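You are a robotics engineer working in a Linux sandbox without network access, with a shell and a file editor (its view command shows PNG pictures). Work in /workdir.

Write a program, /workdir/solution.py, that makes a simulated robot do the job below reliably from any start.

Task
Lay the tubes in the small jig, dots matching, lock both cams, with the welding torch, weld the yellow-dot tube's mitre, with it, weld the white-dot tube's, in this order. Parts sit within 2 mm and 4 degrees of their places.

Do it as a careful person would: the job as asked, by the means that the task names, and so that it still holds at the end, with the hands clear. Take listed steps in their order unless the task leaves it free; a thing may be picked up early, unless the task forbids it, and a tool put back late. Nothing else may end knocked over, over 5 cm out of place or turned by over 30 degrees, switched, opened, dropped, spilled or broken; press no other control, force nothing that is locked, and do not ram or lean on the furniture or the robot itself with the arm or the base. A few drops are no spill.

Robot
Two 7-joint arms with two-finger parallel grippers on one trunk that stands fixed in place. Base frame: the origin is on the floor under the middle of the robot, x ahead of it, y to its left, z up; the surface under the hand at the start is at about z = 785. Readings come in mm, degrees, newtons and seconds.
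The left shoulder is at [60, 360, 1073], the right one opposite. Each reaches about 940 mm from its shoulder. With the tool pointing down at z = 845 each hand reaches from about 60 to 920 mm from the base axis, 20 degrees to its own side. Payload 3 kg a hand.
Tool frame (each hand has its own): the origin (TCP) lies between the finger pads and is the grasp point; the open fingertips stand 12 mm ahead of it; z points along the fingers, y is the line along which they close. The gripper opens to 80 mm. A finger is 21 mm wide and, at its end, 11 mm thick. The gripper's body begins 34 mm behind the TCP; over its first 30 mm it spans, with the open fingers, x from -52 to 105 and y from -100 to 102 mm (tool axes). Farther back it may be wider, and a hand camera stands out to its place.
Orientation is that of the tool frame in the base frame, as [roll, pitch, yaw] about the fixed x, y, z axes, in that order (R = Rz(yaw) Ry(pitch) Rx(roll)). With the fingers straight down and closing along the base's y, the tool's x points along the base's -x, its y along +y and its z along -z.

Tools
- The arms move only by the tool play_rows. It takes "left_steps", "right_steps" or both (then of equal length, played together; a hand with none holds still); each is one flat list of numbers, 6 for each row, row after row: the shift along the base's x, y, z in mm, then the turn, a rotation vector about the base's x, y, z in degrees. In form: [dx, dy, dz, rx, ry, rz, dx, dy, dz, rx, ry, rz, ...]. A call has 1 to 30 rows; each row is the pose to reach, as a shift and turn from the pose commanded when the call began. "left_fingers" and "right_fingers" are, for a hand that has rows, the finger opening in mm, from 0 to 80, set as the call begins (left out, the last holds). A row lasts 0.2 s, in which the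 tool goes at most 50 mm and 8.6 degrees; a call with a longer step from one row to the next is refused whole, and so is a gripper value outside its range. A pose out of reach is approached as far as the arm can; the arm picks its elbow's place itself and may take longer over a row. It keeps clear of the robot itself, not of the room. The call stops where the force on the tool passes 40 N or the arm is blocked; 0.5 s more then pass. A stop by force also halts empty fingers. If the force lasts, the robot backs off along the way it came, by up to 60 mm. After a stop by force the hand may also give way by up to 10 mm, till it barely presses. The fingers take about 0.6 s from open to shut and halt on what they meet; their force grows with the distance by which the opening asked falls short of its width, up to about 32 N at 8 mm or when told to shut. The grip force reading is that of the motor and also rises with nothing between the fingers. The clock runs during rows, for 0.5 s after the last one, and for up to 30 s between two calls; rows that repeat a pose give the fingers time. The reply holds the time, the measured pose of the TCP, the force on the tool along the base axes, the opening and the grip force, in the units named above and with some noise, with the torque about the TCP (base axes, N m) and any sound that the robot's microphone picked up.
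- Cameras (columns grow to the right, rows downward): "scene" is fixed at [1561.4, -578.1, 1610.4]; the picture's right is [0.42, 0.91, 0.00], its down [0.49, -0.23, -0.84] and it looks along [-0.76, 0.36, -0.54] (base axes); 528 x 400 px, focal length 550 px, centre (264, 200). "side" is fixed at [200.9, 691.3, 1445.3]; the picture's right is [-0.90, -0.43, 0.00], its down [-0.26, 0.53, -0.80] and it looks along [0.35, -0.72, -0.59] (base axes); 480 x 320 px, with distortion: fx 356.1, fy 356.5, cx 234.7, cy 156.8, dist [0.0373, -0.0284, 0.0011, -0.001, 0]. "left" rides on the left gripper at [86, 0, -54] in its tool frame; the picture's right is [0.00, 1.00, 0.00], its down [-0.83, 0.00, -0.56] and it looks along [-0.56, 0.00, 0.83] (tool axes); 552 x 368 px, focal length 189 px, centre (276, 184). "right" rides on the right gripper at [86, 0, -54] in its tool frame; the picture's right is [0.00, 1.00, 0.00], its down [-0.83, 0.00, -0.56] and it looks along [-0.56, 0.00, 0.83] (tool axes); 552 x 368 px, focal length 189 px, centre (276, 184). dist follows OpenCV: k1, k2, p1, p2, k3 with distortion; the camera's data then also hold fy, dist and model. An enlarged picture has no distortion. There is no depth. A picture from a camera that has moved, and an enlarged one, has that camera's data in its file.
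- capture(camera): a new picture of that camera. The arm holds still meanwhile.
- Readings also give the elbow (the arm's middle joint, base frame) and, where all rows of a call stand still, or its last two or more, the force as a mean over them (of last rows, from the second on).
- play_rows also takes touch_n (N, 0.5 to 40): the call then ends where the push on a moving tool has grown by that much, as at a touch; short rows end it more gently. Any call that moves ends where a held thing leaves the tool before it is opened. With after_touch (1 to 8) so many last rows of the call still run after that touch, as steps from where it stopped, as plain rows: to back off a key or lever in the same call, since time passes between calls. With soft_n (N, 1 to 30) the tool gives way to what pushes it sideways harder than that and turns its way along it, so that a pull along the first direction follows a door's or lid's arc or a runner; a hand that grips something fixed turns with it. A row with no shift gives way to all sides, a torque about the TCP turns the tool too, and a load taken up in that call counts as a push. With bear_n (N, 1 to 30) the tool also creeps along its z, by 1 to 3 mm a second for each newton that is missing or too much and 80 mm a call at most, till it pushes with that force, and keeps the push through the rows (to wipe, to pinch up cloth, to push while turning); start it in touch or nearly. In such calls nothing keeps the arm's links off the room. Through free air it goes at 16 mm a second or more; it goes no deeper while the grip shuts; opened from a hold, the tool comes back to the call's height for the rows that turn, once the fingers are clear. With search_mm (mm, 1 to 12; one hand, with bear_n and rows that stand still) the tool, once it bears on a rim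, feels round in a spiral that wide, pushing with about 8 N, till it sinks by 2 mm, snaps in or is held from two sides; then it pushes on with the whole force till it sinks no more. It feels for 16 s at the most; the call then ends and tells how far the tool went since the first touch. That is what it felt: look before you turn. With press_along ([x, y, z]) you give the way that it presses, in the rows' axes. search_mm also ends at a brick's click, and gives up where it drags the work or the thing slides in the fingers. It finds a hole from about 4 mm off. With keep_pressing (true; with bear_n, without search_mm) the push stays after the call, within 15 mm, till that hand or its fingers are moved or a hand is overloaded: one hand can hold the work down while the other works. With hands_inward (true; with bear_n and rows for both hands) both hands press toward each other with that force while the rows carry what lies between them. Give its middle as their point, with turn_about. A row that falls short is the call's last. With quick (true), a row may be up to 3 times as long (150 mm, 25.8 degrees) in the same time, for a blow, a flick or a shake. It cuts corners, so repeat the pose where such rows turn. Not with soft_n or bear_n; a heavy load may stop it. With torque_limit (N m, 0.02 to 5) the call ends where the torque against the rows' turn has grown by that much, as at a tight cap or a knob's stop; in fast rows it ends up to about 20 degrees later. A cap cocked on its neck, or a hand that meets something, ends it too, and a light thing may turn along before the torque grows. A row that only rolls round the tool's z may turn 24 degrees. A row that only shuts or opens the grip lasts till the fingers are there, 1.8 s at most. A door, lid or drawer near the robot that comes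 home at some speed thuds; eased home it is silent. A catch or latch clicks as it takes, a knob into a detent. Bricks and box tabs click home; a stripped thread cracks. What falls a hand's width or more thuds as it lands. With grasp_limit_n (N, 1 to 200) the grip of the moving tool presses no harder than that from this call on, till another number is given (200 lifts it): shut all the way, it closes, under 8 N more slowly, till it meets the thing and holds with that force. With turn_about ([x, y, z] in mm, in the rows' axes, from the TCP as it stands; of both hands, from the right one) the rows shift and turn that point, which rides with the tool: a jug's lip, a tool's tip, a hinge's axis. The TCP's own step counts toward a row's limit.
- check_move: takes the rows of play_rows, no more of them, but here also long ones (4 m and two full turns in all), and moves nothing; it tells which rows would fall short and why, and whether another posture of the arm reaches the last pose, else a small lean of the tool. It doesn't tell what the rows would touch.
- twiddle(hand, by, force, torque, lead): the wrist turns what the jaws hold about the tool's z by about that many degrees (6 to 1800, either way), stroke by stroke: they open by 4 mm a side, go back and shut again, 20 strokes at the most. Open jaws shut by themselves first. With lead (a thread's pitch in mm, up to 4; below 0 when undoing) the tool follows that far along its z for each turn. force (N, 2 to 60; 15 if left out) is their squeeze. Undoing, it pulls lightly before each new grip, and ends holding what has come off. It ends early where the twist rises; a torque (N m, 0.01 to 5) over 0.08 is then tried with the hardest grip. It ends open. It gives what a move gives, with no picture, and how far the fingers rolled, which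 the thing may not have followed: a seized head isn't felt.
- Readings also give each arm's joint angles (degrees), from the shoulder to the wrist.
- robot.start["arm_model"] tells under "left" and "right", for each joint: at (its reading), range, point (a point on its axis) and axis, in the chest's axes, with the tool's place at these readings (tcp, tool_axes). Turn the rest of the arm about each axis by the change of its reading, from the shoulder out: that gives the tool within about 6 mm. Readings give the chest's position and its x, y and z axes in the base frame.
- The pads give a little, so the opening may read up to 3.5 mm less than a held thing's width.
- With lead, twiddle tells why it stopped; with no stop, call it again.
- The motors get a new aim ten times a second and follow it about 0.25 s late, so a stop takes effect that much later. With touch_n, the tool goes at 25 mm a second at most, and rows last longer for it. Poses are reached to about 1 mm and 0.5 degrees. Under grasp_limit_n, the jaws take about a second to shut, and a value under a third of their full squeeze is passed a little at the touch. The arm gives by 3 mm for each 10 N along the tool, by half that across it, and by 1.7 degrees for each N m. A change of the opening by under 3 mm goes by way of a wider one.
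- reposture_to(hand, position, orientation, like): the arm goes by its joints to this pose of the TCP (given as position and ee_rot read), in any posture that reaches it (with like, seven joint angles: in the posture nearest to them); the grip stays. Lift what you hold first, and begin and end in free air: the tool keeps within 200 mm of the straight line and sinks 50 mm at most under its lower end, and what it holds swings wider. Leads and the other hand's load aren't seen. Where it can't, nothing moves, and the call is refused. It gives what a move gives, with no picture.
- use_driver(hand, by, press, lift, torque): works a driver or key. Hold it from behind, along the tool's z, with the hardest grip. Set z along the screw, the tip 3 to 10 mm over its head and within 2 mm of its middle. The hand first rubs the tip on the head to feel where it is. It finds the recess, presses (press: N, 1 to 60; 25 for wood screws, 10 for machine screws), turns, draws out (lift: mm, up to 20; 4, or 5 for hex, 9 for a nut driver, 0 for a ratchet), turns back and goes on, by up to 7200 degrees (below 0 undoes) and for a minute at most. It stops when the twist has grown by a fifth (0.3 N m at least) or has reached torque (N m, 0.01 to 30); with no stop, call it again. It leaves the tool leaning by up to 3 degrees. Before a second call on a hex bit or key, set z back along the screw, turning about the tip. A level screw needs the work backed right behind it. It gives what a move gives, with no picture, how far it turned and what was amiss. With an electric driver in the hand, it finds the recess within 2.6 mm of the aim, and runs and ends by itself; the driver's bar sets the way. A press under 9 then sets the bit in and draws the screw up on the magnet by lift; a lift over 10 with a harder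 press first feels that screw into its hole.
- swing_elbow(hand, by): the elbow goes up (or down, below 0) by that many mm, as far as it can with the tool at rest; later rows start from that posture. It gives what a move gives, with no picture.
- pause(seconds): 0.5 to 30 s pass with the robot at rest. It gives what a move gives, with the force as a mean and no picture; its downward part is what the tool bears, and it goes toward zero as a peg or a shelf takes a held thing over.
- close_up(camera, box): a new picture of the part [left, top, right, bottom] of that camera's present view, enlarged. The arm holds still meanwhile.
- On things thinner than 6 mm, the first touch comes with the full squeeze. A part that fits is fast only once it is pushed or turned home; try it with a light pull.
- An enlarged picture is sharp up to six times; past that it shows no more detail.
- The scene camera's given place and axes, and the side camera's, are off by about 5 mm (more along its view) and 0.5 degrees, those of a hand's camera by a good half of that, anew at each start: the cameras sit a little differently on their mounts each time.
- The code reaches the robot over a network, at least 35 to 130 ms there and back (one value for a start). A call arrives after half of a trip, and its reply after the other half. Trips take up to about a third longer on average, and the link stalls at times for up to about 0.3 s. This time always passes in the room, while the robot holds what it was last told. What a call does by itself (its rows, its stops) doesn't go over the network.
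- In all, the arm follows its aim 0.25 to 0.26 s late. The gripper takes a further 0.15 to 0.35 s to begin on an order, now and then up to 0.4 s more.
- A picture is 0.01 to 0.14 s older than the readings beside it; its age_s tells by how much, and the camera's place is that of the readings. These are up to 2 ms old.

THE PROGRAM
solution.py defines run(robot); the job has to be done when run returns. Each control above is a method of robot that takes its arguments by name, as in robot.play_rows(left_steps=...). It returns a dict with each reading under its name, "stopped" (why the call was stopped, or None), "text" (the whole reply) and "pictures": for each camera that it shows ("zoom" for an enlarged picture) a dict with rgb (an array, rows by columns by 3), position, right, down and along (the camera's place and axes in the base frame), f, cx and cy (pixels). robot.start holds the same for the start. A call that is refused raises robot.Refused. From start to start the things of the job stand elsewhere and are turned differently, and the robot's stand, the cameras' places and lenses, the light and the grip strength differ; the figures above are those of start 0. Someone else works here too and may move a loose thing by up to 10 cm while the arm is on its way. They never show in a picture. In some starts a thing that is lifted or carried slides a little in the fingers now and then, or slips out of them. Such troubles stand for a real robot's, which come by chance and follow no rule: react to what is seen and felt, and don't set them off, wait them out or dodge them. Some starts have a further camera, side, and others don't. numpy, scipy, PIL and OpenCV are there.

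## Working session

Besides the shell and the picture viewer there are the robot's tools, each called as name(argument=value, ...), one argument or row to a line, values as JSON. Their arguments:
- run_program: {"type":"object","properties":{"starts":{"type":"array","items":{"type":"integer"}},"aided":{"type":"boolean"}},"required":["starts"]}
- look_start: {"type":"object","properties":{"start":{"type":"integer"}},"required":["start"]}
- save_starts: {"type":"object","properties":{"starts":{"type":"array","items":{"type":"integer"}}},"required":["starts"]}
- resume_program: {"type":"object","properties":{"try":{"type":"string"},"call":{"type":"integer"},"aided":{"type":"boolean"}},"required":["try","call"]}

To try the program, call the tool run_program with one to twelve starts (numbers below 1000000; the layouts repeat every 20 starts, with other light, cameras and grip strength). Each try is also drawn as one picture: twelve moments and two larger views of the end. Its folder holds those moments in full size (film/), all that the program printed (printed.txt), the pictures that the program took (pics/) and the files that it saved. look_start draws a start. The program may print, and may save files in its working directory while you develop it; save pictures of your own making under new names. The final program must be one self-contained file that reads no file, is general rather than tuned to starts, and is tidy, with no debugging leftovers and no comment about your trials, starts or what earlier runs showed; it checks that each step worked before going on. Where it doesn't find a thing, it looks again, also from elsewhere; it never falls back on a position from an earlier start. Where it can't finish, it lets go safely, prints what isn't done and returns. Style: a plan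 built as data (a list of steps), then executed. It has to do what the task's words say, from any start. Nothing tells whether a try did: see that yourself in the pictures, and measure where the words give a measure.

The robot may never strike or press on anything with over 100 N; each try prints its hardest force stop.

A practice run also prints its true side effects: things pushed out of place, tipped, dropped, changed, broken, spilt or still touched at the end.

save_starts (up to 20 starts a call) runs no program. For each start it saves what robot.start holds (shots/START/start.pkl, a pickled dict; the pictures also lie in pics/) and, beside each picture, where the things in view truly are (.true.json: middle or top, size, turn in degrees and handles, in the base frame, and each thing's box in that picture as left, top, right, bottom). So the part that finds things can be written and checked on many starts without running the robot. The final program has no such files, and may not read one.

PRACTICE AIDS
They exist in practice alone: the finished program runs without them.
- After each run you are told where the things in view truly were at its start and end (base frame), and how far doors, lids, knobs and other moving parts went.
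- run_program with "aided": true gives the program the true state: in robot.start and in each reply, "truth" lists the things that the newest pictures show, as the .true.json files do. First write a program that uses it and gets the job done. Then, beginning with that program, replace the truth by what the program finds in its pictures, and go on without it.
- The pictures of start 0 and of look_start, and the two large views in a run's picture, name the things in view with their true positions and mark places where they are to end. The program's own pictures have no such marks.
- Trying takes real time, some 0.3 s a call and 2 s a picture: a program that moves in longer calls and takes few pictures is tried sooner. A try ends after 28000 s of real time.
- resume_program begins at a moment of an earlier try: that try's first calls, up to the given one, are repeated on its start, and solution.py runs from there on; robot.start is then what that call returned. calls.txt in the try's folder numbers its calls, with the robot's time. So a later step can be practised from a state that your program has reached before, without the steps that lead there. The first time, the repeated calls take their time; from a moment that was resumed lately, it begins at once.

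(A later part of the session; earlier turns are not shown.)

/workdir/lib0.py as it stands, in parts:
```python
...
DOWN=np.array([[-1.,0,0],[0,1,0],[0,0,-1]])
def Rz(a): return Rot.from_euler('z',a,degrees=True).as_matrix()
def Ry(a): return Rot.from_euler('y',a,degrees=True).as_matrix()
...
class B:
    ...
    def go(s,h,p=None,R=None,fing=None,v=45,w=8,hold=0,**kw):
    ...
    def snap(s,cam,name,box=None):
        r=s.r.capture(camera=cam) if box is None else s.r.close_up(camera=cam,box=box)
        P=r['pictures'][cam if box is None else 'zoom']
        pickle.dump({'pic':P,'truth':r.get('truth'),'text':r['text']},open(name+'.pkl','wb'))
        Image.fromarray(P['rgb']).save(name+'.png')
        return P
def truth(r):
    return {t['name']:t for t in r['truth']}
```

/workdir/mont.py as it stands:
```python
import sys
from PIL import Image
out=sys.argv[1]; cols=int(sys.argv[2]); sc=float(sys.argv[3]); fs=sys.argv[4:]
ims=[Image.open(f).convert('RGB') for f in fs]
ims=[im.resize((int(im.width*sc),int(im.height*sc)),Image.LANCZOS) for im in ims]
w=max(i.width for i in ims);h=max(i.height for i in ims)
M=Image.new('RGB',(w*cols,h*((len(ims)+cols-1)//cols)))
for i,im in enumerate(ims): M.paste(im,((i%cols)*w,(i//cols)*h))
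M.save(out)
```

run_program(
  starts=[0],
  aided=true,
)

```text
start 0: the program ran to its end; ended at 43 s after 40 calls; force stops 0; side effects: none; picture: runs/003_start0/film.png
truly, at the start (base frame, mm): mitred bar middle [576.0, 131.0, 797.0], turned 91.0 degrees; yellow-dot tube middle [558.0, 191.0, 797.0], turned -5.0 degrees; white-dot tube middle [537.0, 298.0, 797.0], turned 149.0 degrees; welding torch middle [583.0, -399.0, 801.0], turned -1.0 degrees; torch trigger middle [593.0, -380.0, 801.0], turned to -0.0 degrees (shut 0.0, open 8.0); angle bracket middle [787.0, -100.0, 804.0], turned -90.0 degrees; butt joint plate middle [764.0, 340.0, 787.0], turned -90.0 degrees; fillet base plate middle [770.0, -100.0, 787.0], turned -90.0 degrees; white cam lever middle [670.0, 10.0, 811.0], turned to 90.0 degrees (shut 0.0, open 90.0); yellow cam lever middle [560.0, 10.0, 811.0], turned to 90.0 degrees (shut 0.0, open 90.0); butt joint plate middle [816.0, 340.0, 787.0], turned -90.0 degrees; near clamp arm middle [969.0, -331.0, 900.0], turned to 1.3 degrees (shut 0.0, open 85.0); near clamp handle middle [1001.0, -331.0, 950.0], turned to -0.0 degrees (shut 0.0, open 60.0); near frame rail middle [945.0, -58.0, 869.0], turned -90.0 degrees; channel offcut middle [810.0, 29.0, 810.0], turned -90.0 degrees; torch cable middle [949.0, -390.0, 858.0]
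truly, at the end (base frame, mm): mitred bar middle [576.0, 131.0, 797.0], turned 91.0 degrees; yellow-dot tube middle [558.0, 191.0, 797.0], turned -5.0 degrees; white-dot tube middle [537.0, 298.0, 797.0], turned 149.0 degrees; welding torch middle [583.0, -399.0, 801.0], turned -1.0 degrees; butt joint plate middle [764.0, 340.0, 787.0], turned -90.0 degrees; wire speed dial middle [716.0, -924.0, 1004.0], turned to 120.0 degrees (shut 0.0, open 240.0); spool door catch middle [646.0, -958.0, 1070.0], turned to -0.0 degrees (shut 0.0, open 90.0); yellow cam lever middle [560.0, 10.0, 811.0], turned to 90.0 degrees (shut 0.0, open 90.0); wire feed button middle [702.0, -930.0, 938.0], slid to -0.0 (shut 0.0, open 3.0); butt joint plate middle [816.0, 340.0, 787.0], turned -90.0 degrees; tube offcut middle [838.0, -670.0, 800.0], turned -35.0 degrees; gas test button middle [763.0, -930.0, 938.0], slid to -0.0 (shut 0.0, open 3.0); voltage dial middle [819.0, -924.0, 1004.0], turned to 120.0 degrees (shut 0.0, open 240.0); tube offcut middle [835.0, -740.0, 800.0], turned -25.0 degrees; gas nozzle middle [466.0, -520.0, 800.0], turned -1.0 degrees; white cam lever middle [670.0, 10.0, 811.0], turned to 90.0 degrees (shut 0.0, open 90.0)
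truly, parts that move: torch trigger turns from 0 (shut) to 8 (open) degrees: -0 at the start, -0 to -0 on the way, -0 at the end; white cam lever turns from 0 (shut) to 90 (open) degrees: 90 at the start, 90 to 90 on the way, 90 at the end; yellow cam lever turns from 0 (shut) to 90 (open) degrees: 90 at the start, 90 to 90 on the way, 90 at the end; near clamp arm turns from 0 (shut) to 85 (open) degrees: 1.3 at the start, 1.3 to 1.3 on the way, 1.3 at the end; near clamp handle turns from 0 (shut) to 60 (open) degrees: -0 at the start, -0 to -0 on the way, -0 at the end; first ram pusher slides from 0 (shut) to 25 (open) mm: 21.7 at the start, 21.7 to 21.7 on the way, 21.7 at the end; voltage dial turns from 0 (shut) to 240 (open) degrees: 120 at the start, 120 to 120 on the way, 120 at the end; wire speed dial turns from 0 (shut) to 240 (open) degrees: 120 at the start, 120 to 120 on the way, 120 at the end
right 0 0 [654.3, -47.1, 951.8] [656.5681226  -50.         952.14137925] [18.3, 55.9, 10.4, 49.0, 6.1, 106.2, 26.7]
right 0 34 [556.6, -49.5, 957.0] [556.08165946 -50.         956.53075473] [23.2, 14.3, 9.2, 117.9, -3.3, 48.1, 34.1]
right -80 10 [617.5, -60.8, 965.6] [617.4829097  -61.24563971 966.73330362] [18.9, 19.4, 5.0, 110.9, 29.7, 48.2, 83.9]
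right -80 45 [595.0, 66.7, 969.6] [595.10742674  65.65202999 970.50599829] [56.6, 34.3, -19.9, 85.9, 1.5, 67.1, 118.8]
right 0 20 [596.9, -50.1, 966.7] [596.92446449 -50.         966.10719855] [32.5, 25.4, -5.1, 97.1, 9.2, 70.2, 23.4]
right 90 10 [615.9, -38.8, 967.3] [615.5        -38.58087817 966.73330362] [32.6, 30.4, 3.5, 90.0, -21.7, 75.4, -45.8]
right 90 45 [615.1, -167.4, 971.9] [ 615.5        -167.43614897  970.50599829] [9.3, 12.0, 7.9, 119.7, 12.3, 45.6, -81.6]
right 170 34 [686.3, -62.2, 973.2] [685.03172776 -62.26031962 973.11004356] [14.1, 31.6, 13.9, 89.2, -8.4, 60.5, -139.6]
right 0 34 [517.5, -49.4, 1014.2] [ 516.93056778  -50.         1014.55826562] [32.9, 4.4, 1.2, 121.9, 0.2, 53.6, 34.2]
right -70 70 [639.5, -648.2, 1060.7] [ 640.01797218 -647.82686201 1060.71638066] [8.1, 10.1, -32.4, 117.2, -37.9, 34.4, 75.5]
left 0 20 [570.2, 131.2, 931.5] [571.11018536 131.         930.52128305] [14.3, 18.6, 8.8, 113.5, 2.9, 61.0, 21.5]
left 0 20 [552.6, 191.4, 931.2] [553.11018536 191.         930.52128305] [10.9, 12.9, 7.0, 121.7, 3.1, 58.7, 16.1]
left 0 20 [531.6, 297.8, 927.8] [532.11018536 298.         930.52128305] [4.7, 6.8, 2.3, 130.7, 1.6, 56.3, 6.1]
```

```bash
cd /workdir; R=runs/003_start0; python3 mont.py v/a.png 2 1.4 $R/j1[a-d].png $R/j3[a-d].png; python3 mont.py v/b.png 3 1 $R/j[0-7].png $R/w?.png $R/p?.png
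```

```text
(no output)
```

View /workdir/v/a.png

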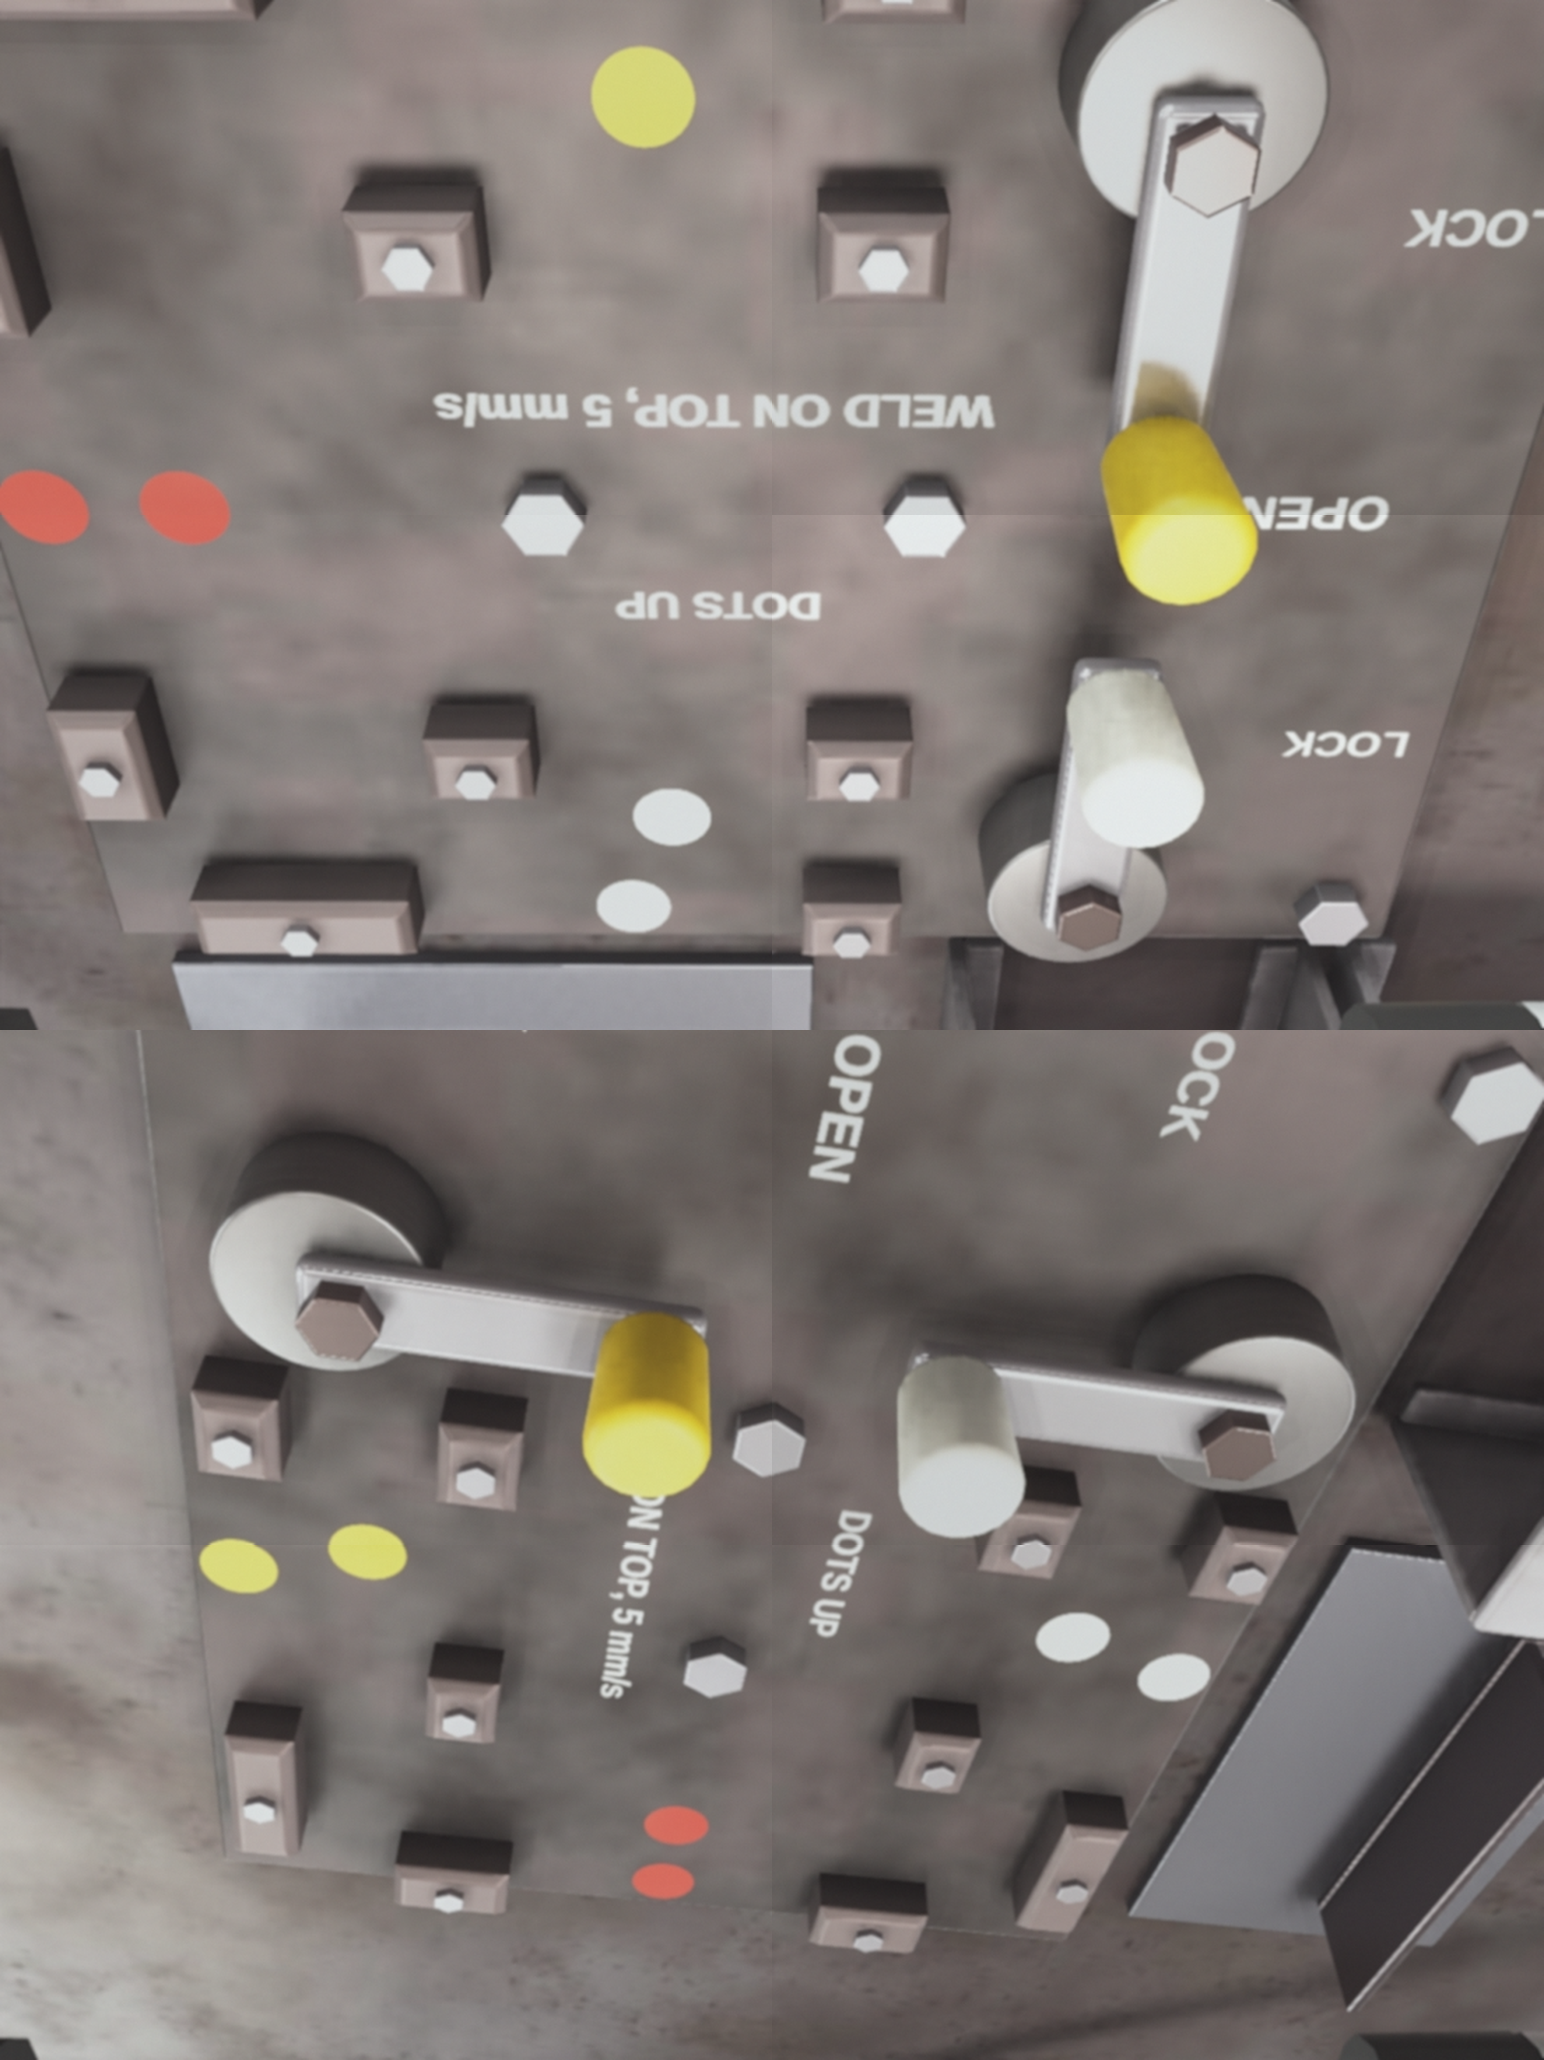

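View /workdir/v/b.png

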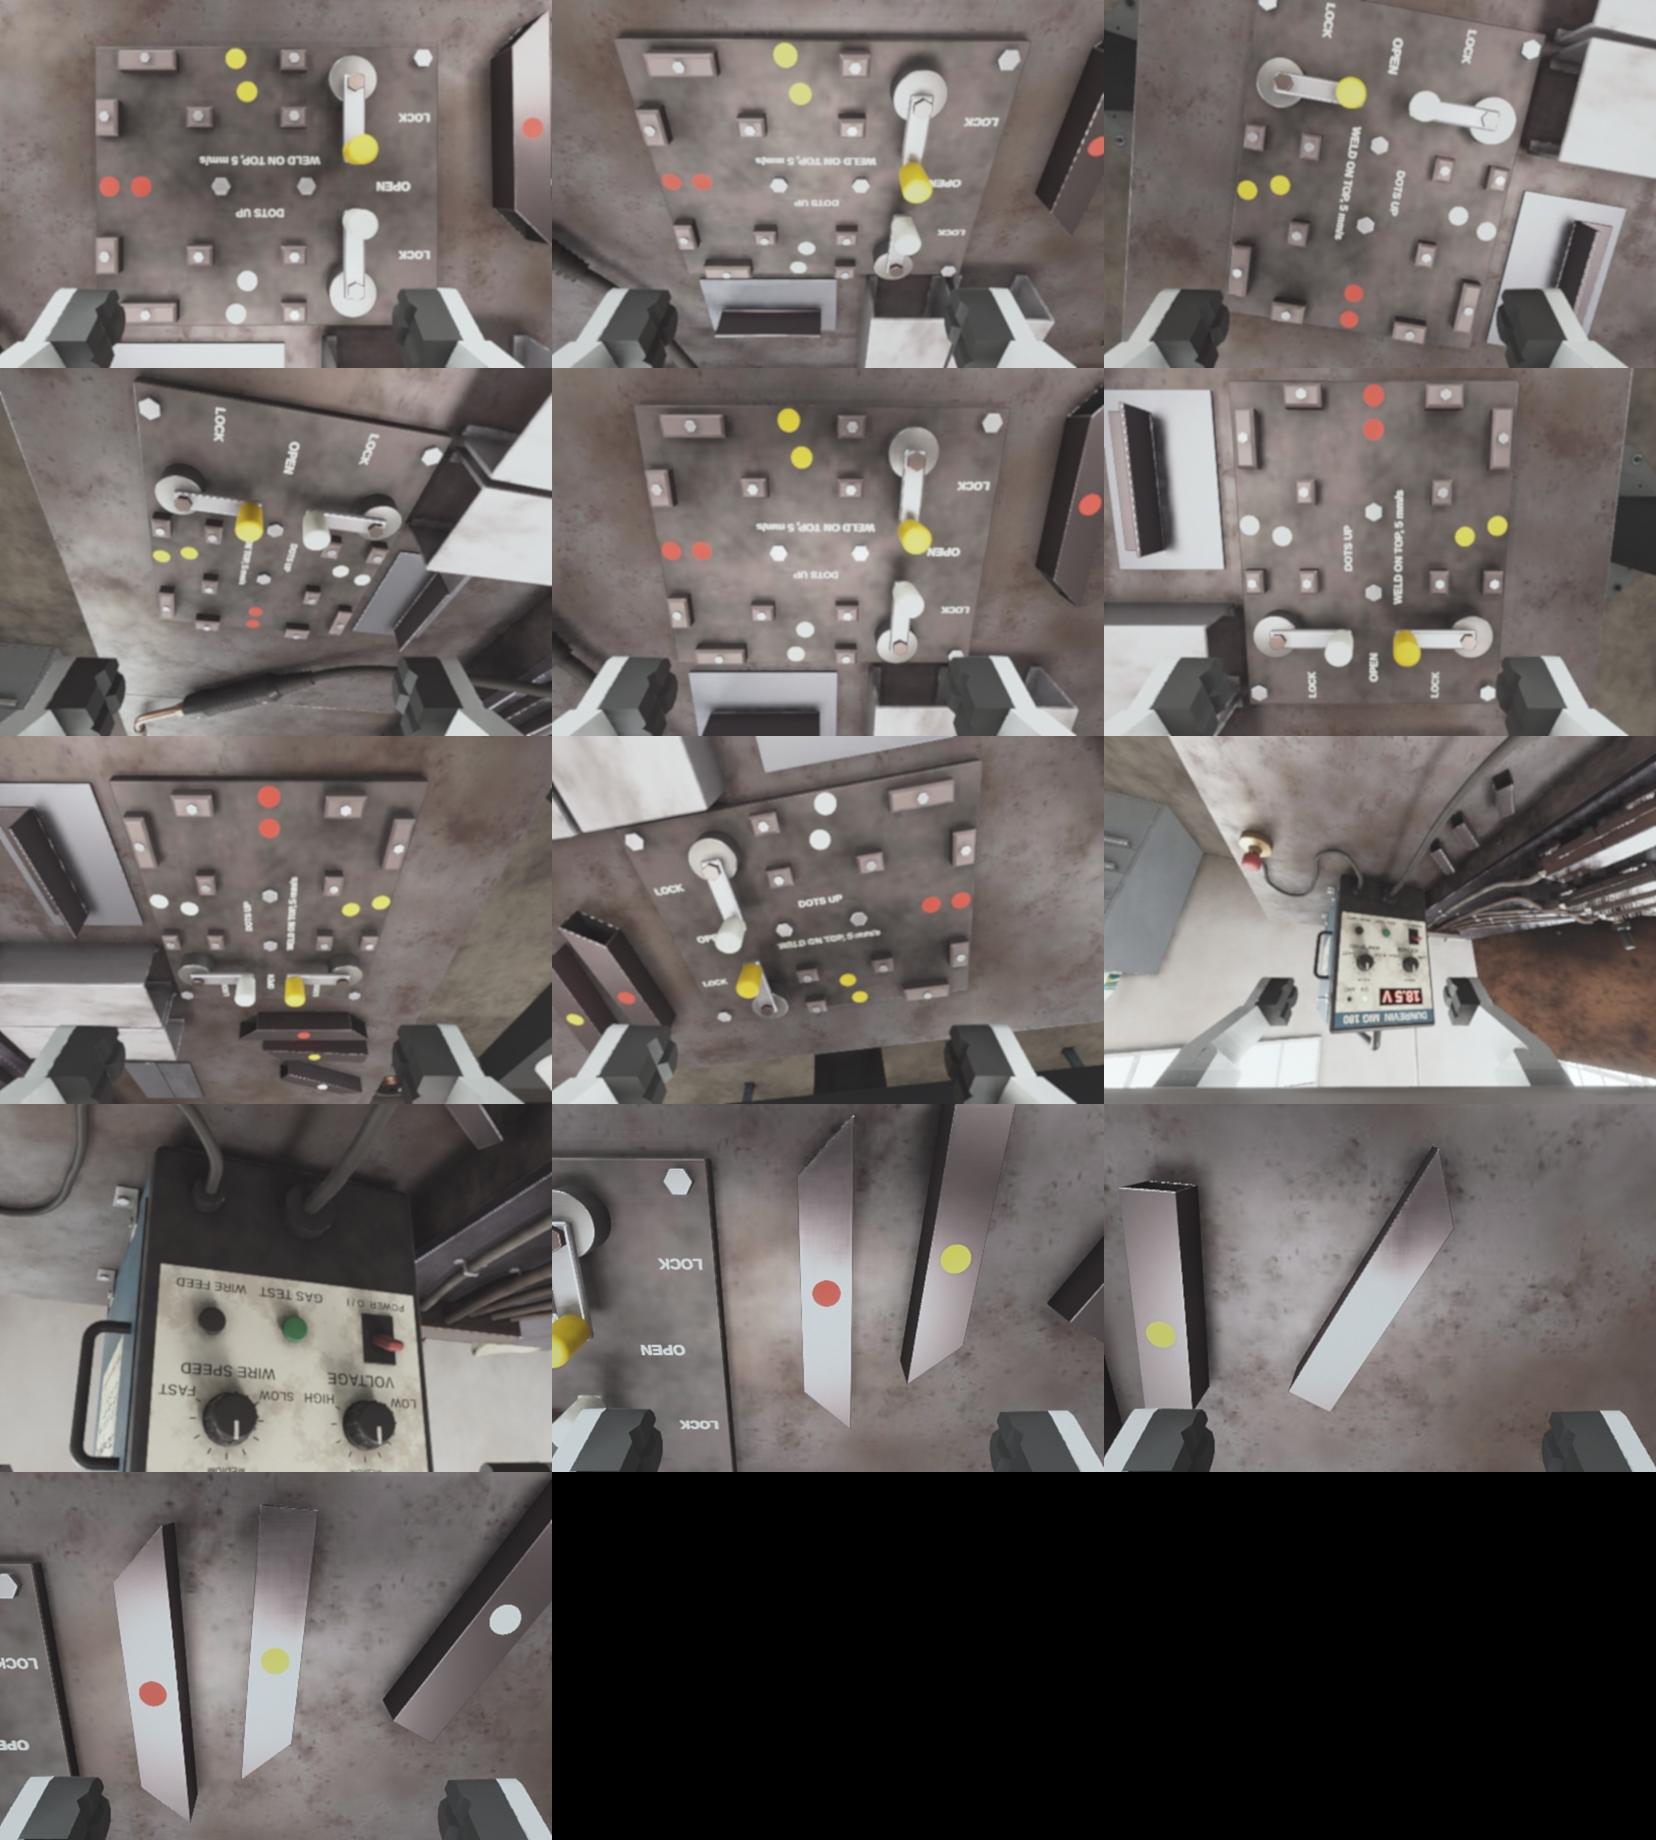

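```bash
cd /workdir; cat > survey.py <<'E'
import pickle,numpy as np,cv2
from scipy.optimize import least_squares
from scipy.spatial.transform import Rotation as Rot
R='runs/003_start0/'
pics=[pickle.load(open(R+f'j{k}.pkl','rb'))['pic'] for k in range(8)]
def axes(P): return np.array([P['right'],P['down'],P['along']]).T
def corr(P,c):
    A=axes(P); return P['position']+A@c[:3], A@Rot.from_rotvec(c[3:6],degrees=True).as_matrix()
def proj(P,X,c):
    o,A=corr(P,c); q=(np.atleast_2d(X)-o)@A
    return q[:,:2]/q[:,2:]*P['f']*(1+c[6])+[P['cx'],P['cy']]
dots=np.array([[615,-158,796],[615,-135,796],[524,-70,796],[547.5,-61,796],[706,-70,796],[682.5,-61,796.]])
def blob(P,uv,kind):
    im=P['rgb'].astype(float)
    ch=[im[...,0]-im[...,1],im[...,1]-im[...,2],im.min(2)][kind]
    u,v=np.round(uv).astype(int); r=22
    y0,x0=max(0,v-r),max(0,u-r)
    w=ch[y0:v+r,x0:u+r]; w=cv2.resize(w,None,fx=4,fy=4,interpolation=cv2.INTER_CUBIC)
    th=(np.median(w)+np.percentile(w,97))/2
    n,l,st,ce=cv2.connectedComponentsWithStats((w>th).astype(np.uint8))
    ce=(ce+.5)/4+[x0,y0]
    i=min([k for k in range(1,n) if st[k,4]>800],key=lambda k:np.linalg.norm(ce[k]-uv))
    return ce[i]
c=np.zeros(7)
obs=np.array([[blob(P,proj(P,d,c)[0],i//2) for i,d in enumerate(dots)] for P in pics])
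def res(x):
    return np.concatenate([(proj(P,x[7:].reshape(6,3),x[:7])-o).ravel() for P,o in zip(pics,obs)])
s=least_squares(res,np.r_[c,dots.ravel()],loss='soft_l1')
c=s.x[:7]
if __name__=='__main__':
    np.set_printoptions(precision=2,suppress=True)
    print(c,c[6]*100);print(s.x[7:].reshape(6,3));print(np.sqrt((s.fun.reshape(8,12)**2).mean(1)))
def ortho(P,z,x0,x1,y0,y1,k=4):
    xs,ys=np.meshgrid(np.arange(x0,x1,1/k),np.arange(y0,y1,1/k),indexing='ij')
    uv=proj(P,np.c_[xs.ravel(),ys.ravel(),np.full(xs.size,z)],c).reshape(*xs.shape,2).astype(np.float32)-.5
    return cv2.remap(P['rgb'],uv[...,0],uv[...,1],cv2.INTER_CUBIC)
E
python3 survey.py
```

```text
[ 4.91 -0.46  1.03  0.14  0.19  0.05 -0.  ] -0.3583796880763136
[[ 615.23 -159.89  795.91]
 [ 615.27 -137.32  795.9 ]
 [ 523.86  -69.27  796.05]
 [ 547.57  -61.25  796.07]
 [ 706.87  -69.53  795.88]
 [ 683.21  -61.51  795.87]]
[0.13 0.06 0.06 0.15 0.12 0.21 0.09 0.18]
```

```bash
cd /workdir; cat > s2.py <<'E'
from survey import *
from PIL import Image
def grid(im,x0,x1,y0,y1,k):
    im=im.copy()
    for x in range(int(np.ceil(x0/10))*10,int(x1),10):
        r=int((x-x0)*k); im[r,::4]=(0,255,255); cv2.putText(im,str(x),(0,r),0,.35,(0,255,0))
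    for y in range(int(np.ceil(y0/10))*10,int(y1),10):
        r=int((y-y0)*k); im[::4,r]=(0,255,255); cv2.putText(im,str(y),(r,10),0,.35,(0,255,0))
    return im
if __name__=='__main__':
    L=lambda n:pickle.load(open(R+n+'.pkl','rb'))['pic']
    # triangulate hex heads and corners from clicked zoom points
    def tri(obs):
        return least_squares(lambda X:np.concatenate([proj(L(n),X,c)[0]-np.array(uv)/1.4 for n,uv in obs]),[600,-50,800.])
    for name,obs in dict(hexblock=[('j1a',(407,268)),('j3c',(458,180))],
        knobY=[('j1d',(1186-772,548-515)),('j3a',(646,1450-1030))],
        piv=[('j1b',(1213-772,167)),('j3a',(338,1322-1030))],
        blockTL=[('j1a',(342,212)),('j3c',(427,193))]).items():
        s=tri(obs);print(name,s.x.round(1),s.fun.round(1))
    P=pickle.load(open('runs/002_start0/a1.pkl','rb'))['pic']
    out=np.zeros((210*5,260*5,3),np.uint8)
    for n,(xa,xb,ya,yb) in dict(a2=(510,615,-180,-50),a3=(510,615,-50,80),a4=(615,720,-180,-50),a5=(615,720,-50,80)).items():
        P=pickle.load(open(f'runs/002_start0/{n}.pkl','rb'))['pic']
        out[(xa-510)*5:(xb-510)*5,(ya+180)*5:(yb+180)*5]=ortho(P,796,xa,xb,ya,yb,5)
    Image.fromarray(grid(out,510,720,-180,80,5)).save('v/a.png')
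E
python3 s2.py
```

```text
hexblock [567.1 -93.6 808.6] [ 0.2 -0.5  0.5  0.6]
knobY [592.9  10.6 838.1] [ 0.5 -1.   0.9  0.8]
piv [547.6  11.1 820.1] [ 0.4 -0.7  0.7  0.6]
blockTL [ 560.6 -102.3  805.5] [-0.3  0.7 -0.8 -0.8]
```

View /workdir/v/a.png

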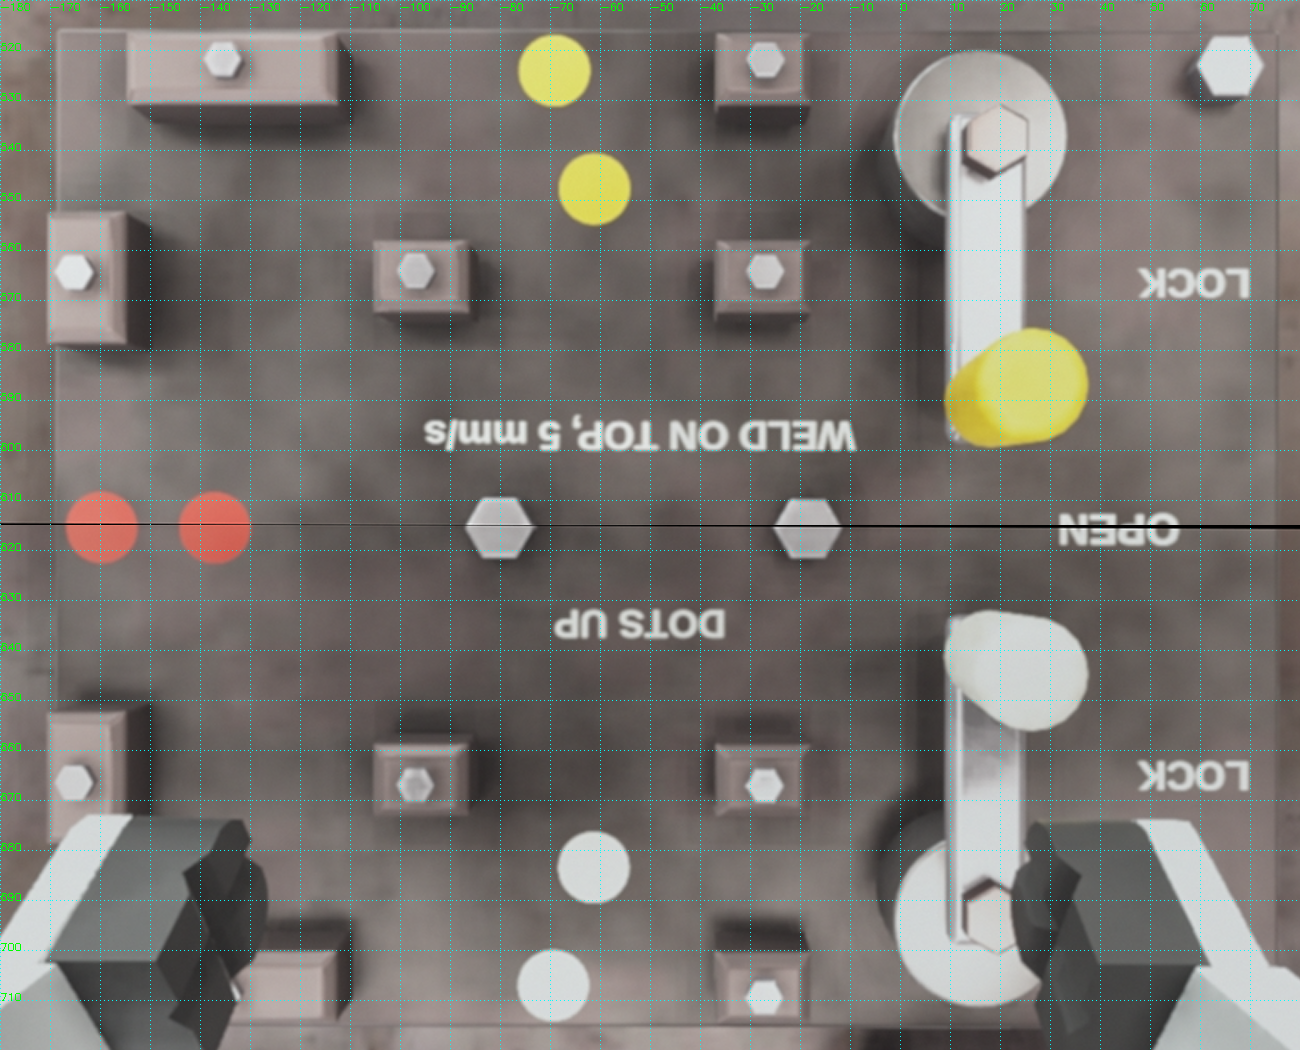

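```bash
cd /workdir; cat > s3.py <<'E'
import survey
from s2 import *
survey.c=np.zeros(7)
o=[]
for n in ['pw']:
    P=pickle.load(open(R+n+'.pkl','rb'))['pic']
for n,b in [('pm',(480,670,100,220)),('py',(460,650,230,370)),('pw',(460,650,230,370))]:
    P=pickle.load(open(R+n+'.pkl','rb'))['pic']
    o.append(grid(ortho(P,810,*b,4),*b,4))
Image.fromarray(np.hstack(o)).save('v/a.png')
E
python3 s3.py
```

```text
(no output)
```

View /workdir/v/a.png

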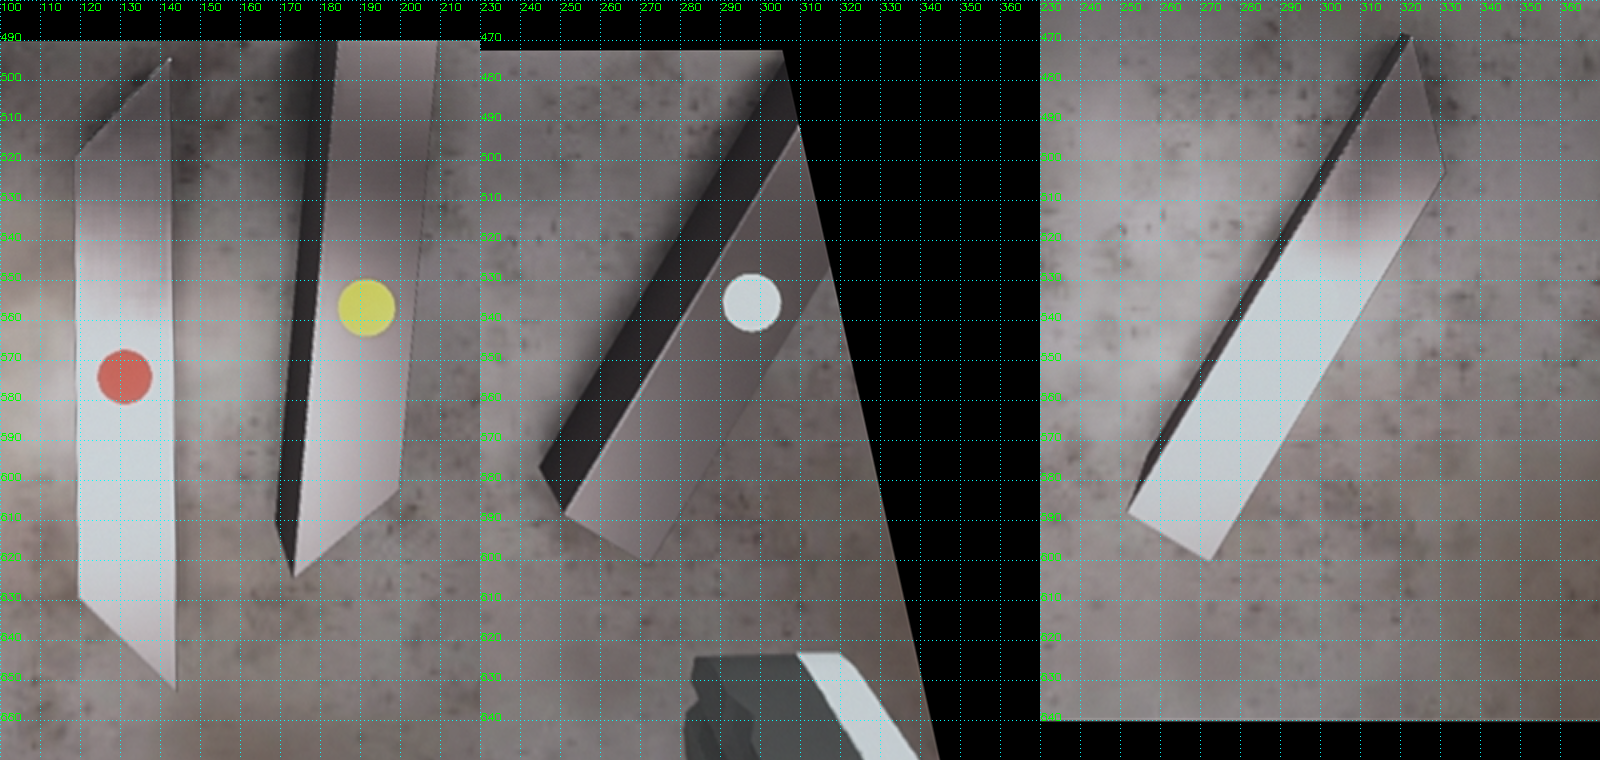

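```bash
cd /workdir; cat >> lib0.py <<'E'
def look(b,h,tgt,dist,yaw,tilt):
    R=Rz(yaw)@Ry(34-tilt)@DOWN
    along=R@np.array([-0.56,0,0.83]); along/=np.linalg.norm(along)
    cam=np.array(tgt)-along*dist
    r=b.go(h,cam-R@[86,0,-54],R,hold=1)
    print(h,yaw,tilt,r[h+'_position'],b.p[h],r[h+'_joint angles'])
E
cat lib0.py > solution.py; cat >> solution.py <<'E'
def run(robot):
    b=B(robot)
    T=truth(robot.start)
    c=(np.array(T['white cam lever']['pivot'])+T['yellow cam lever']['pivot'])/2
    j=np.array([c[0],c[1]-60,795])
    b.go('left',b.p['left']+[0,150,0])
    look(b,'right',j+[0,-100,0],330,0,15); b.snap('right','c0')
    look(b,'right',j,270,0,25); b.snap('right','c1',[126,84,426,284])
    look(b,'right',j,300,80,55); b.snap('right','c2',[126,84,426,284])
    look(b,'right',j+[-80,-300,0],300,80,55); b.snap('right','c3',[126,84,426,284])
    if c[0]>600 and c[1]>50:
        b.go('right',[500,-500,1100],DOWN)
        b.go('right',[c[0]-200,c[1]-900,1100],DOWN)
        look(b,'right',[c[0]+25,c[1]-1080,1000],380,-35,85); b.snap('right','c4'); b.snap('right','c5',[216,144,336,224])
E
```

```text
(no output)
```

run_program(
  starts=[1,4],
  aided=true,
)

```text
start 1: the program ran to its end; ended at 10 s after 9 calls; force stops 0; side effects: none; picture: runs/004_start1/film.png
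truly, at the start (base frame, mm): mitred bar middle [435.0, 112.0, 797.0], turned -89.0 degrees; yellow-dot tube middle [464.0, 188.0, 797.0], turned -10.0 degrees; white-dot tube middle [350.0, 308.0, 797.0], turned 63.0 degrees; welding torch middle [436.0, -430.0, 800.0], turned -3.0 degrees; near frame rail middle [795.0, -58.0, 869.0], turned -90.0 degrees; angle bracket middle [637.0, -100.0, 804.0], turned -90.0 degrees; fillet base plate middle [620.0, -100.0, 787.0], turned -90.0 degrees; near clamp handle middle [851.0, -331.0, 950.0], turned to -0.0 degrees (shut 0.0, open 60.0); near clamp arm middle [819.0, -331.0, 900.0], turned to 1.3 degrees (shut 0.0, open 85.0); channel offcut middle [660.0, 29.0, 810.0], turned -90.0 degrees; torch cable middle [531.0, -333.0, 822.0]; white cam lever middle [520.0, 10.0, 811.0], turned to 90.0 degrees (shut 0.0, open 90.0); butt joint plate middle [614.0, 340.0, 787.0], turned -90.0 degrees; channel offcut middle [660.0, 106.0, 810.0], turned -92.0 degrees; yellow cam lever middle [410.0, 10.0, 811.0], turned to 90.0 degrees (shut 0.0, open 90.0); butt joint plate middle [666.0, 340.0, 787.0], turned -90.0 degrees
truly, at the end (base frame, mm): mitred bar middle [435.0, 112.0, 797.0], turned -89.0 degrees; yellow-dot tube middle [464.0, 188.0, 797.0], turned -10.0 degrees; white-dot tube middle [350.0, 308.0, 797.0], turned 63.0 degrees; welding torch middle [436.0, -430.0, 800.0], turned -3.0 degrees; gas nozzle middle [315.0, -546.0, 797.0], turned -3.0 degrees; torch trigger middle [447.0, -410.0, 800.0], turned to -0.0 degrees (shut 0.0, open 8.0); torch cable middle [531.0, -333.0, 822.0]; butt joint plate middle [614.0, 340.0, 787.0], turned -90.0 degrees; tube offcut middle [688.0, -670.0, 800.0], turned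 -35.0 degrees; butt joint plate middle [666.0, 340.0, 787.0], turned -90.0 degrees; box section offcut middle [680.0, 542.0, 812.0], turned 0.0 degrees; tube offcut middle [685.0, -740.0, 800.0], turned -25.0 degrees; earth magnet middle [340.0, -913.0, 816.0], turned -90.0 degrees; first ram pusher middle [802.0, -516.0, 877.0], slid to 21.7 (shut 0.0, open 25.0)
truly, parts that move: near clamp handle turns from 0 (shut) to 60 (open) degrees: -0 at the start, -0 to -0 on the way, -0 at the end; near clamp arm turns from 0 (shut) to 85 (open) degrees: 1.3 at the start, 1.3 to 1.3 on the way, 1.3 at the end; white cam lever turns from 0 (shut) to 90 (open) degrees: 90 at the start, 90 to 90 on the way, 90 at the end; yellow cam lever turns from 0 (shut) to 90 (open) degrees: 90 at the start, 90 to 90 on the way, 90 at the end; torch trigger turns from 0 (shut) to 8 (open) degrees: -0 at the start, -0 to -0 on the way, -0 at the end; first ram pusher slides from 0 (shut) to 25 (open) mm: 21.7 at the start, 21.7 to 21.7 on the way, 21.7 at the end
right 0 15 [441.3, -148.3, 1036.8] [ 443.78195018 -150.         1034.6874867 ] [17.6, -6.9, 7.9, 129.5, 9.1, 74.8, 21.8]
right 0 25 [426.0, -47.9, 976.1] [427.8548073  -50.         972.89964456] [23.5, -0.5, 15.3, 132.9, 7.1, 54.8, 34.4]
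right 80 55 [439.2, -193.6, 947.1] [ 440.12508235 -193.90830913  947.44709455] [30.6, -14.1, -9.7, 157.7, 33.6, 29.1, -87.6]
right 80 55 [359.7, -493.6, 944.0] [ 360.12508235 -493.90830913  947.44709455] [0.1, -26.3, -34.8, 162.5, 6.6, 47.5, -115.7]

start 4: the program ran to its end; ended at 20 s after 14 calls; force stops 0; side effects: none; picture: runs/004_start4/film.png
truly, at the start (base frame, mm): mitred bar middle [610.0, 421.0, 797.0], turned -41.0 degrees; yellow-dot tube middle [625.0, 266.0, 797.0], turned 2.0 degrees; white-dot tube middle [672.0, 313.0, 797.0], turned -2.0 degrees; welding torch middle [644.0, -360.0, 801.0], turned -6.0 degrees; yellow cam lever middle [610.0, 60.0, 811.0], turned to 90.0 degrees (shut 0.0, open 90.0); butt joint plate middle [814.0, 390.0, 787.0], turned -90.0 degrees; white cam lever middle [720.0, 60.0, 811.0], turned to 90.0 degrees (shut 0.0, open 90.0)
truly, at the end (base frame, mm): mitred bar middle [610.0, 421.0, 797.0], turned -41.0 degrees; yellow-dot tube middle [625.0, 266.0, 797.0], turned 2.0 degrees; white-dot tube middle [672.0, 313.0, 797.0], turned -2.0 degrees; welding torch middle [644.0, -360.0, 801.0], turned -6.0 degrees; spool door catch middle [696.0, -908.0, 1070.0], turned to -0.0 degrees (shut 0.0, open 90.0); earth magnet middle [540.0, -863.0, 816.0], turned -90.0 degrees; wire speed dial middle [766.0, -874.0, 1004.0], turned to 120.0 degrees (shut 0.0, open 240.0); wire feed button middle [752.0, -880.0, 938.0], slid to -0.0 (shut 0.0, open 3.0); earth lead middle [626.0, -943.0, 796.0]; wire spool door middle [704.0, -1091.0, 972.0], turned to 0.0 degrees (shut 0.0, open 100.0); gas test button middle [813.0, -880.0, 938.0], slid to -0.0 (shut 0.0, open 3.0); voltage dial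 middle [869.0, -874.0, 1004.0], turned to 120.0 degrees (shut 0.0, open 240.0); welder power switch middle [885.0, -870.0, 944.0], turned to 50.0 degrees (shut 0.0, open 50.0); butt joint plate middle [814.0, 390.0, 787.0], turned -90.0 degrees
truly, parts that move: yellow cam lever turns from 0 (shut) to 90 (open) degrees: 90 at the start, 90 to 90 on the way, 90 at the end; white cam lever turns from 0 (shut) to 90 (open) degrees: 90 at the start, 90 to 90 on the way, 90 at the end; torch trigger turns from 0 (shut) to 8 (open) degrees: -0 at the start, -0 to -0 on the way, -0 at the end; near clamp arm turns from 0 (shut) to 85 (open) degrees: 1.3 at the start, 1.3 to 1.3 on the way, 1.3 at the end; near clamp handle turns from 0 (shut) to 60 (open) degrees: -0 at the start, -0 to -0 on the way, -0 at the end; first ram pusher slides from 0 (shut) to 25 (open) mm: 21.7 at the start, 21.7 to 21.7 on the way, 21.7 at the end; spool door catch turns from 0 (shut) to 90 (open) degrees: -0 at the start, -0 to -0 on the way, -0 at the end; wire speed dial turns from 0 (shut) to 240 (open) degrees: 120 at the start, 120 to 120 on the way, 120 at the end
right 0 15 [645.2, -99.4, 1034.0] [ 643.28195018 -100.         1034.6874867 ] [21.7, 29.9, 0.2, 79.4, 6.8, 88.4, 20.4]
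right 0 25 [628.0, 1.3, 972.8] [627.3548073    0.         972.89964456] [29.6, 31.7, 2.0, 86.5, 3.9, 69.5, 29.8]
right 80 55 [639.8, -144.4, 947.9] [ 639.62508235 -143.90830913  947.44709455] [-0.4, 17.9, 18.6, 118.3, 21.7, 37.0, -79.5]
right 80 55 [559.7, -443.6, 948.7] [ 559.62508235 -443.90830913  947.44709455] [-21.5, 4.5, 6.9, 132.9, 28.1, 47.9, -114.6]
right -35 85 [459.1, -857.0, 1065.8] [ 458.61340333 -857.98136077 1065.92093101] [-46.1, 5.8, -0.1, 123.3, 87.1, 8.5, -94.1]
```

save_starts(
  starts=[20,21,22,23,24,25,26,27,28,29,30,31,32,33,34,35,36,37,38,39],
)

```text
shots/20: start.pkl, pics/000_scene.true.json, pics/000_right.true.json, pics/000_left.true.json, pics/000_side.true.json
shots/21: start.pkl, pics/000_scene.true.json, pics/000_right.true.json, pics/000_left.true.json, pics/000_side.true.json
shots/22: start.pkl, pics/000_scene.true.json, pics/000_right.true.json, pics/000_left.true.json, pics/000_side.true.json
shots/23: start.pkl, pics/000_scene.true.json, pics/000_right.true.json, pics/000_left.true.json, pics/000_side.true.json
shots/24: start.pkl, pics/000_scene.true.json, pics/000_right.true.json, pics/000_left.true.json, pics/000_side.true.json
shots/25: start.pkl, pics/000_scene.true.json, pics/000_right.true.json, pics/000_left.true.json, pics/000_side.true.json
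shots/26: start.pkl, pics/000_scene.true.json, pics/000_right.true.json, pics/000_left.true.json, pics/000_side.true.json
shots/27: start.pkl, pics/000_scene.true.json, pics/000_right.true.json, pics/000_left.true.json, pics/000_side.true.json
shots/28: start.pkl, pics/000_scene.true.json, pics/000_right.true.json, pics/000_left.true.json, pics/000_side.true.json
shots/29: start.pkl, pics/000_scene.true.json, pics/000_right.true.json, pics/000_left.true.json, pics/000_side.true.json
shots/30: start.pkl, pics/000_scene.true.json, pics/000_right.true.json, pics/000_left.true.json, pics/000_side.true.json
shots/31: start.pkl, pics/000_scene.true.json, pics/000_right.true.json, pics/000_left.true.json, pics/000_side.true.json
shots/32: start.pkl, pics/000_scene.true.json, pics/000_right.true.json, pics/000_left.true.json, pics/000_side.true.json
shots/33: start.pkl, pics/000_scene.true.json, pics/000_right.true.json, pics/000_left.true.json, pics/000_side.true.json
shots/34: start.pkl, pics/000_scene.true.json, pics/000_right.true.json, pics/000_left.true.json, pics/000_side.true.json
shots/35: start.pkl, pics/000_scene.true.json, pics/000_right.true.json, pics/000_left.true.json, pics/000_side.true.json
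shots/36: start.pkl, pics/000_scene.true.json, pics/000_right.true.json, pics/000_left.true.json, pics/000_side.true.json
shots/37: start.pkl, pics/000_scene.true.json, pics/000_right.true.json, pics/000_left.true.json, pics/000_side.true.json
shots/38: start.pkl, pics/000_scene.true.json, pics/000_right.true.json, pics/000_left.true.json, pics/000_side.true.json
shots/39: start.pkl, pics/000_scene.true.json, pics/000_right.true.json, pics/000_left.true.json, pics/000_side.true.json
```

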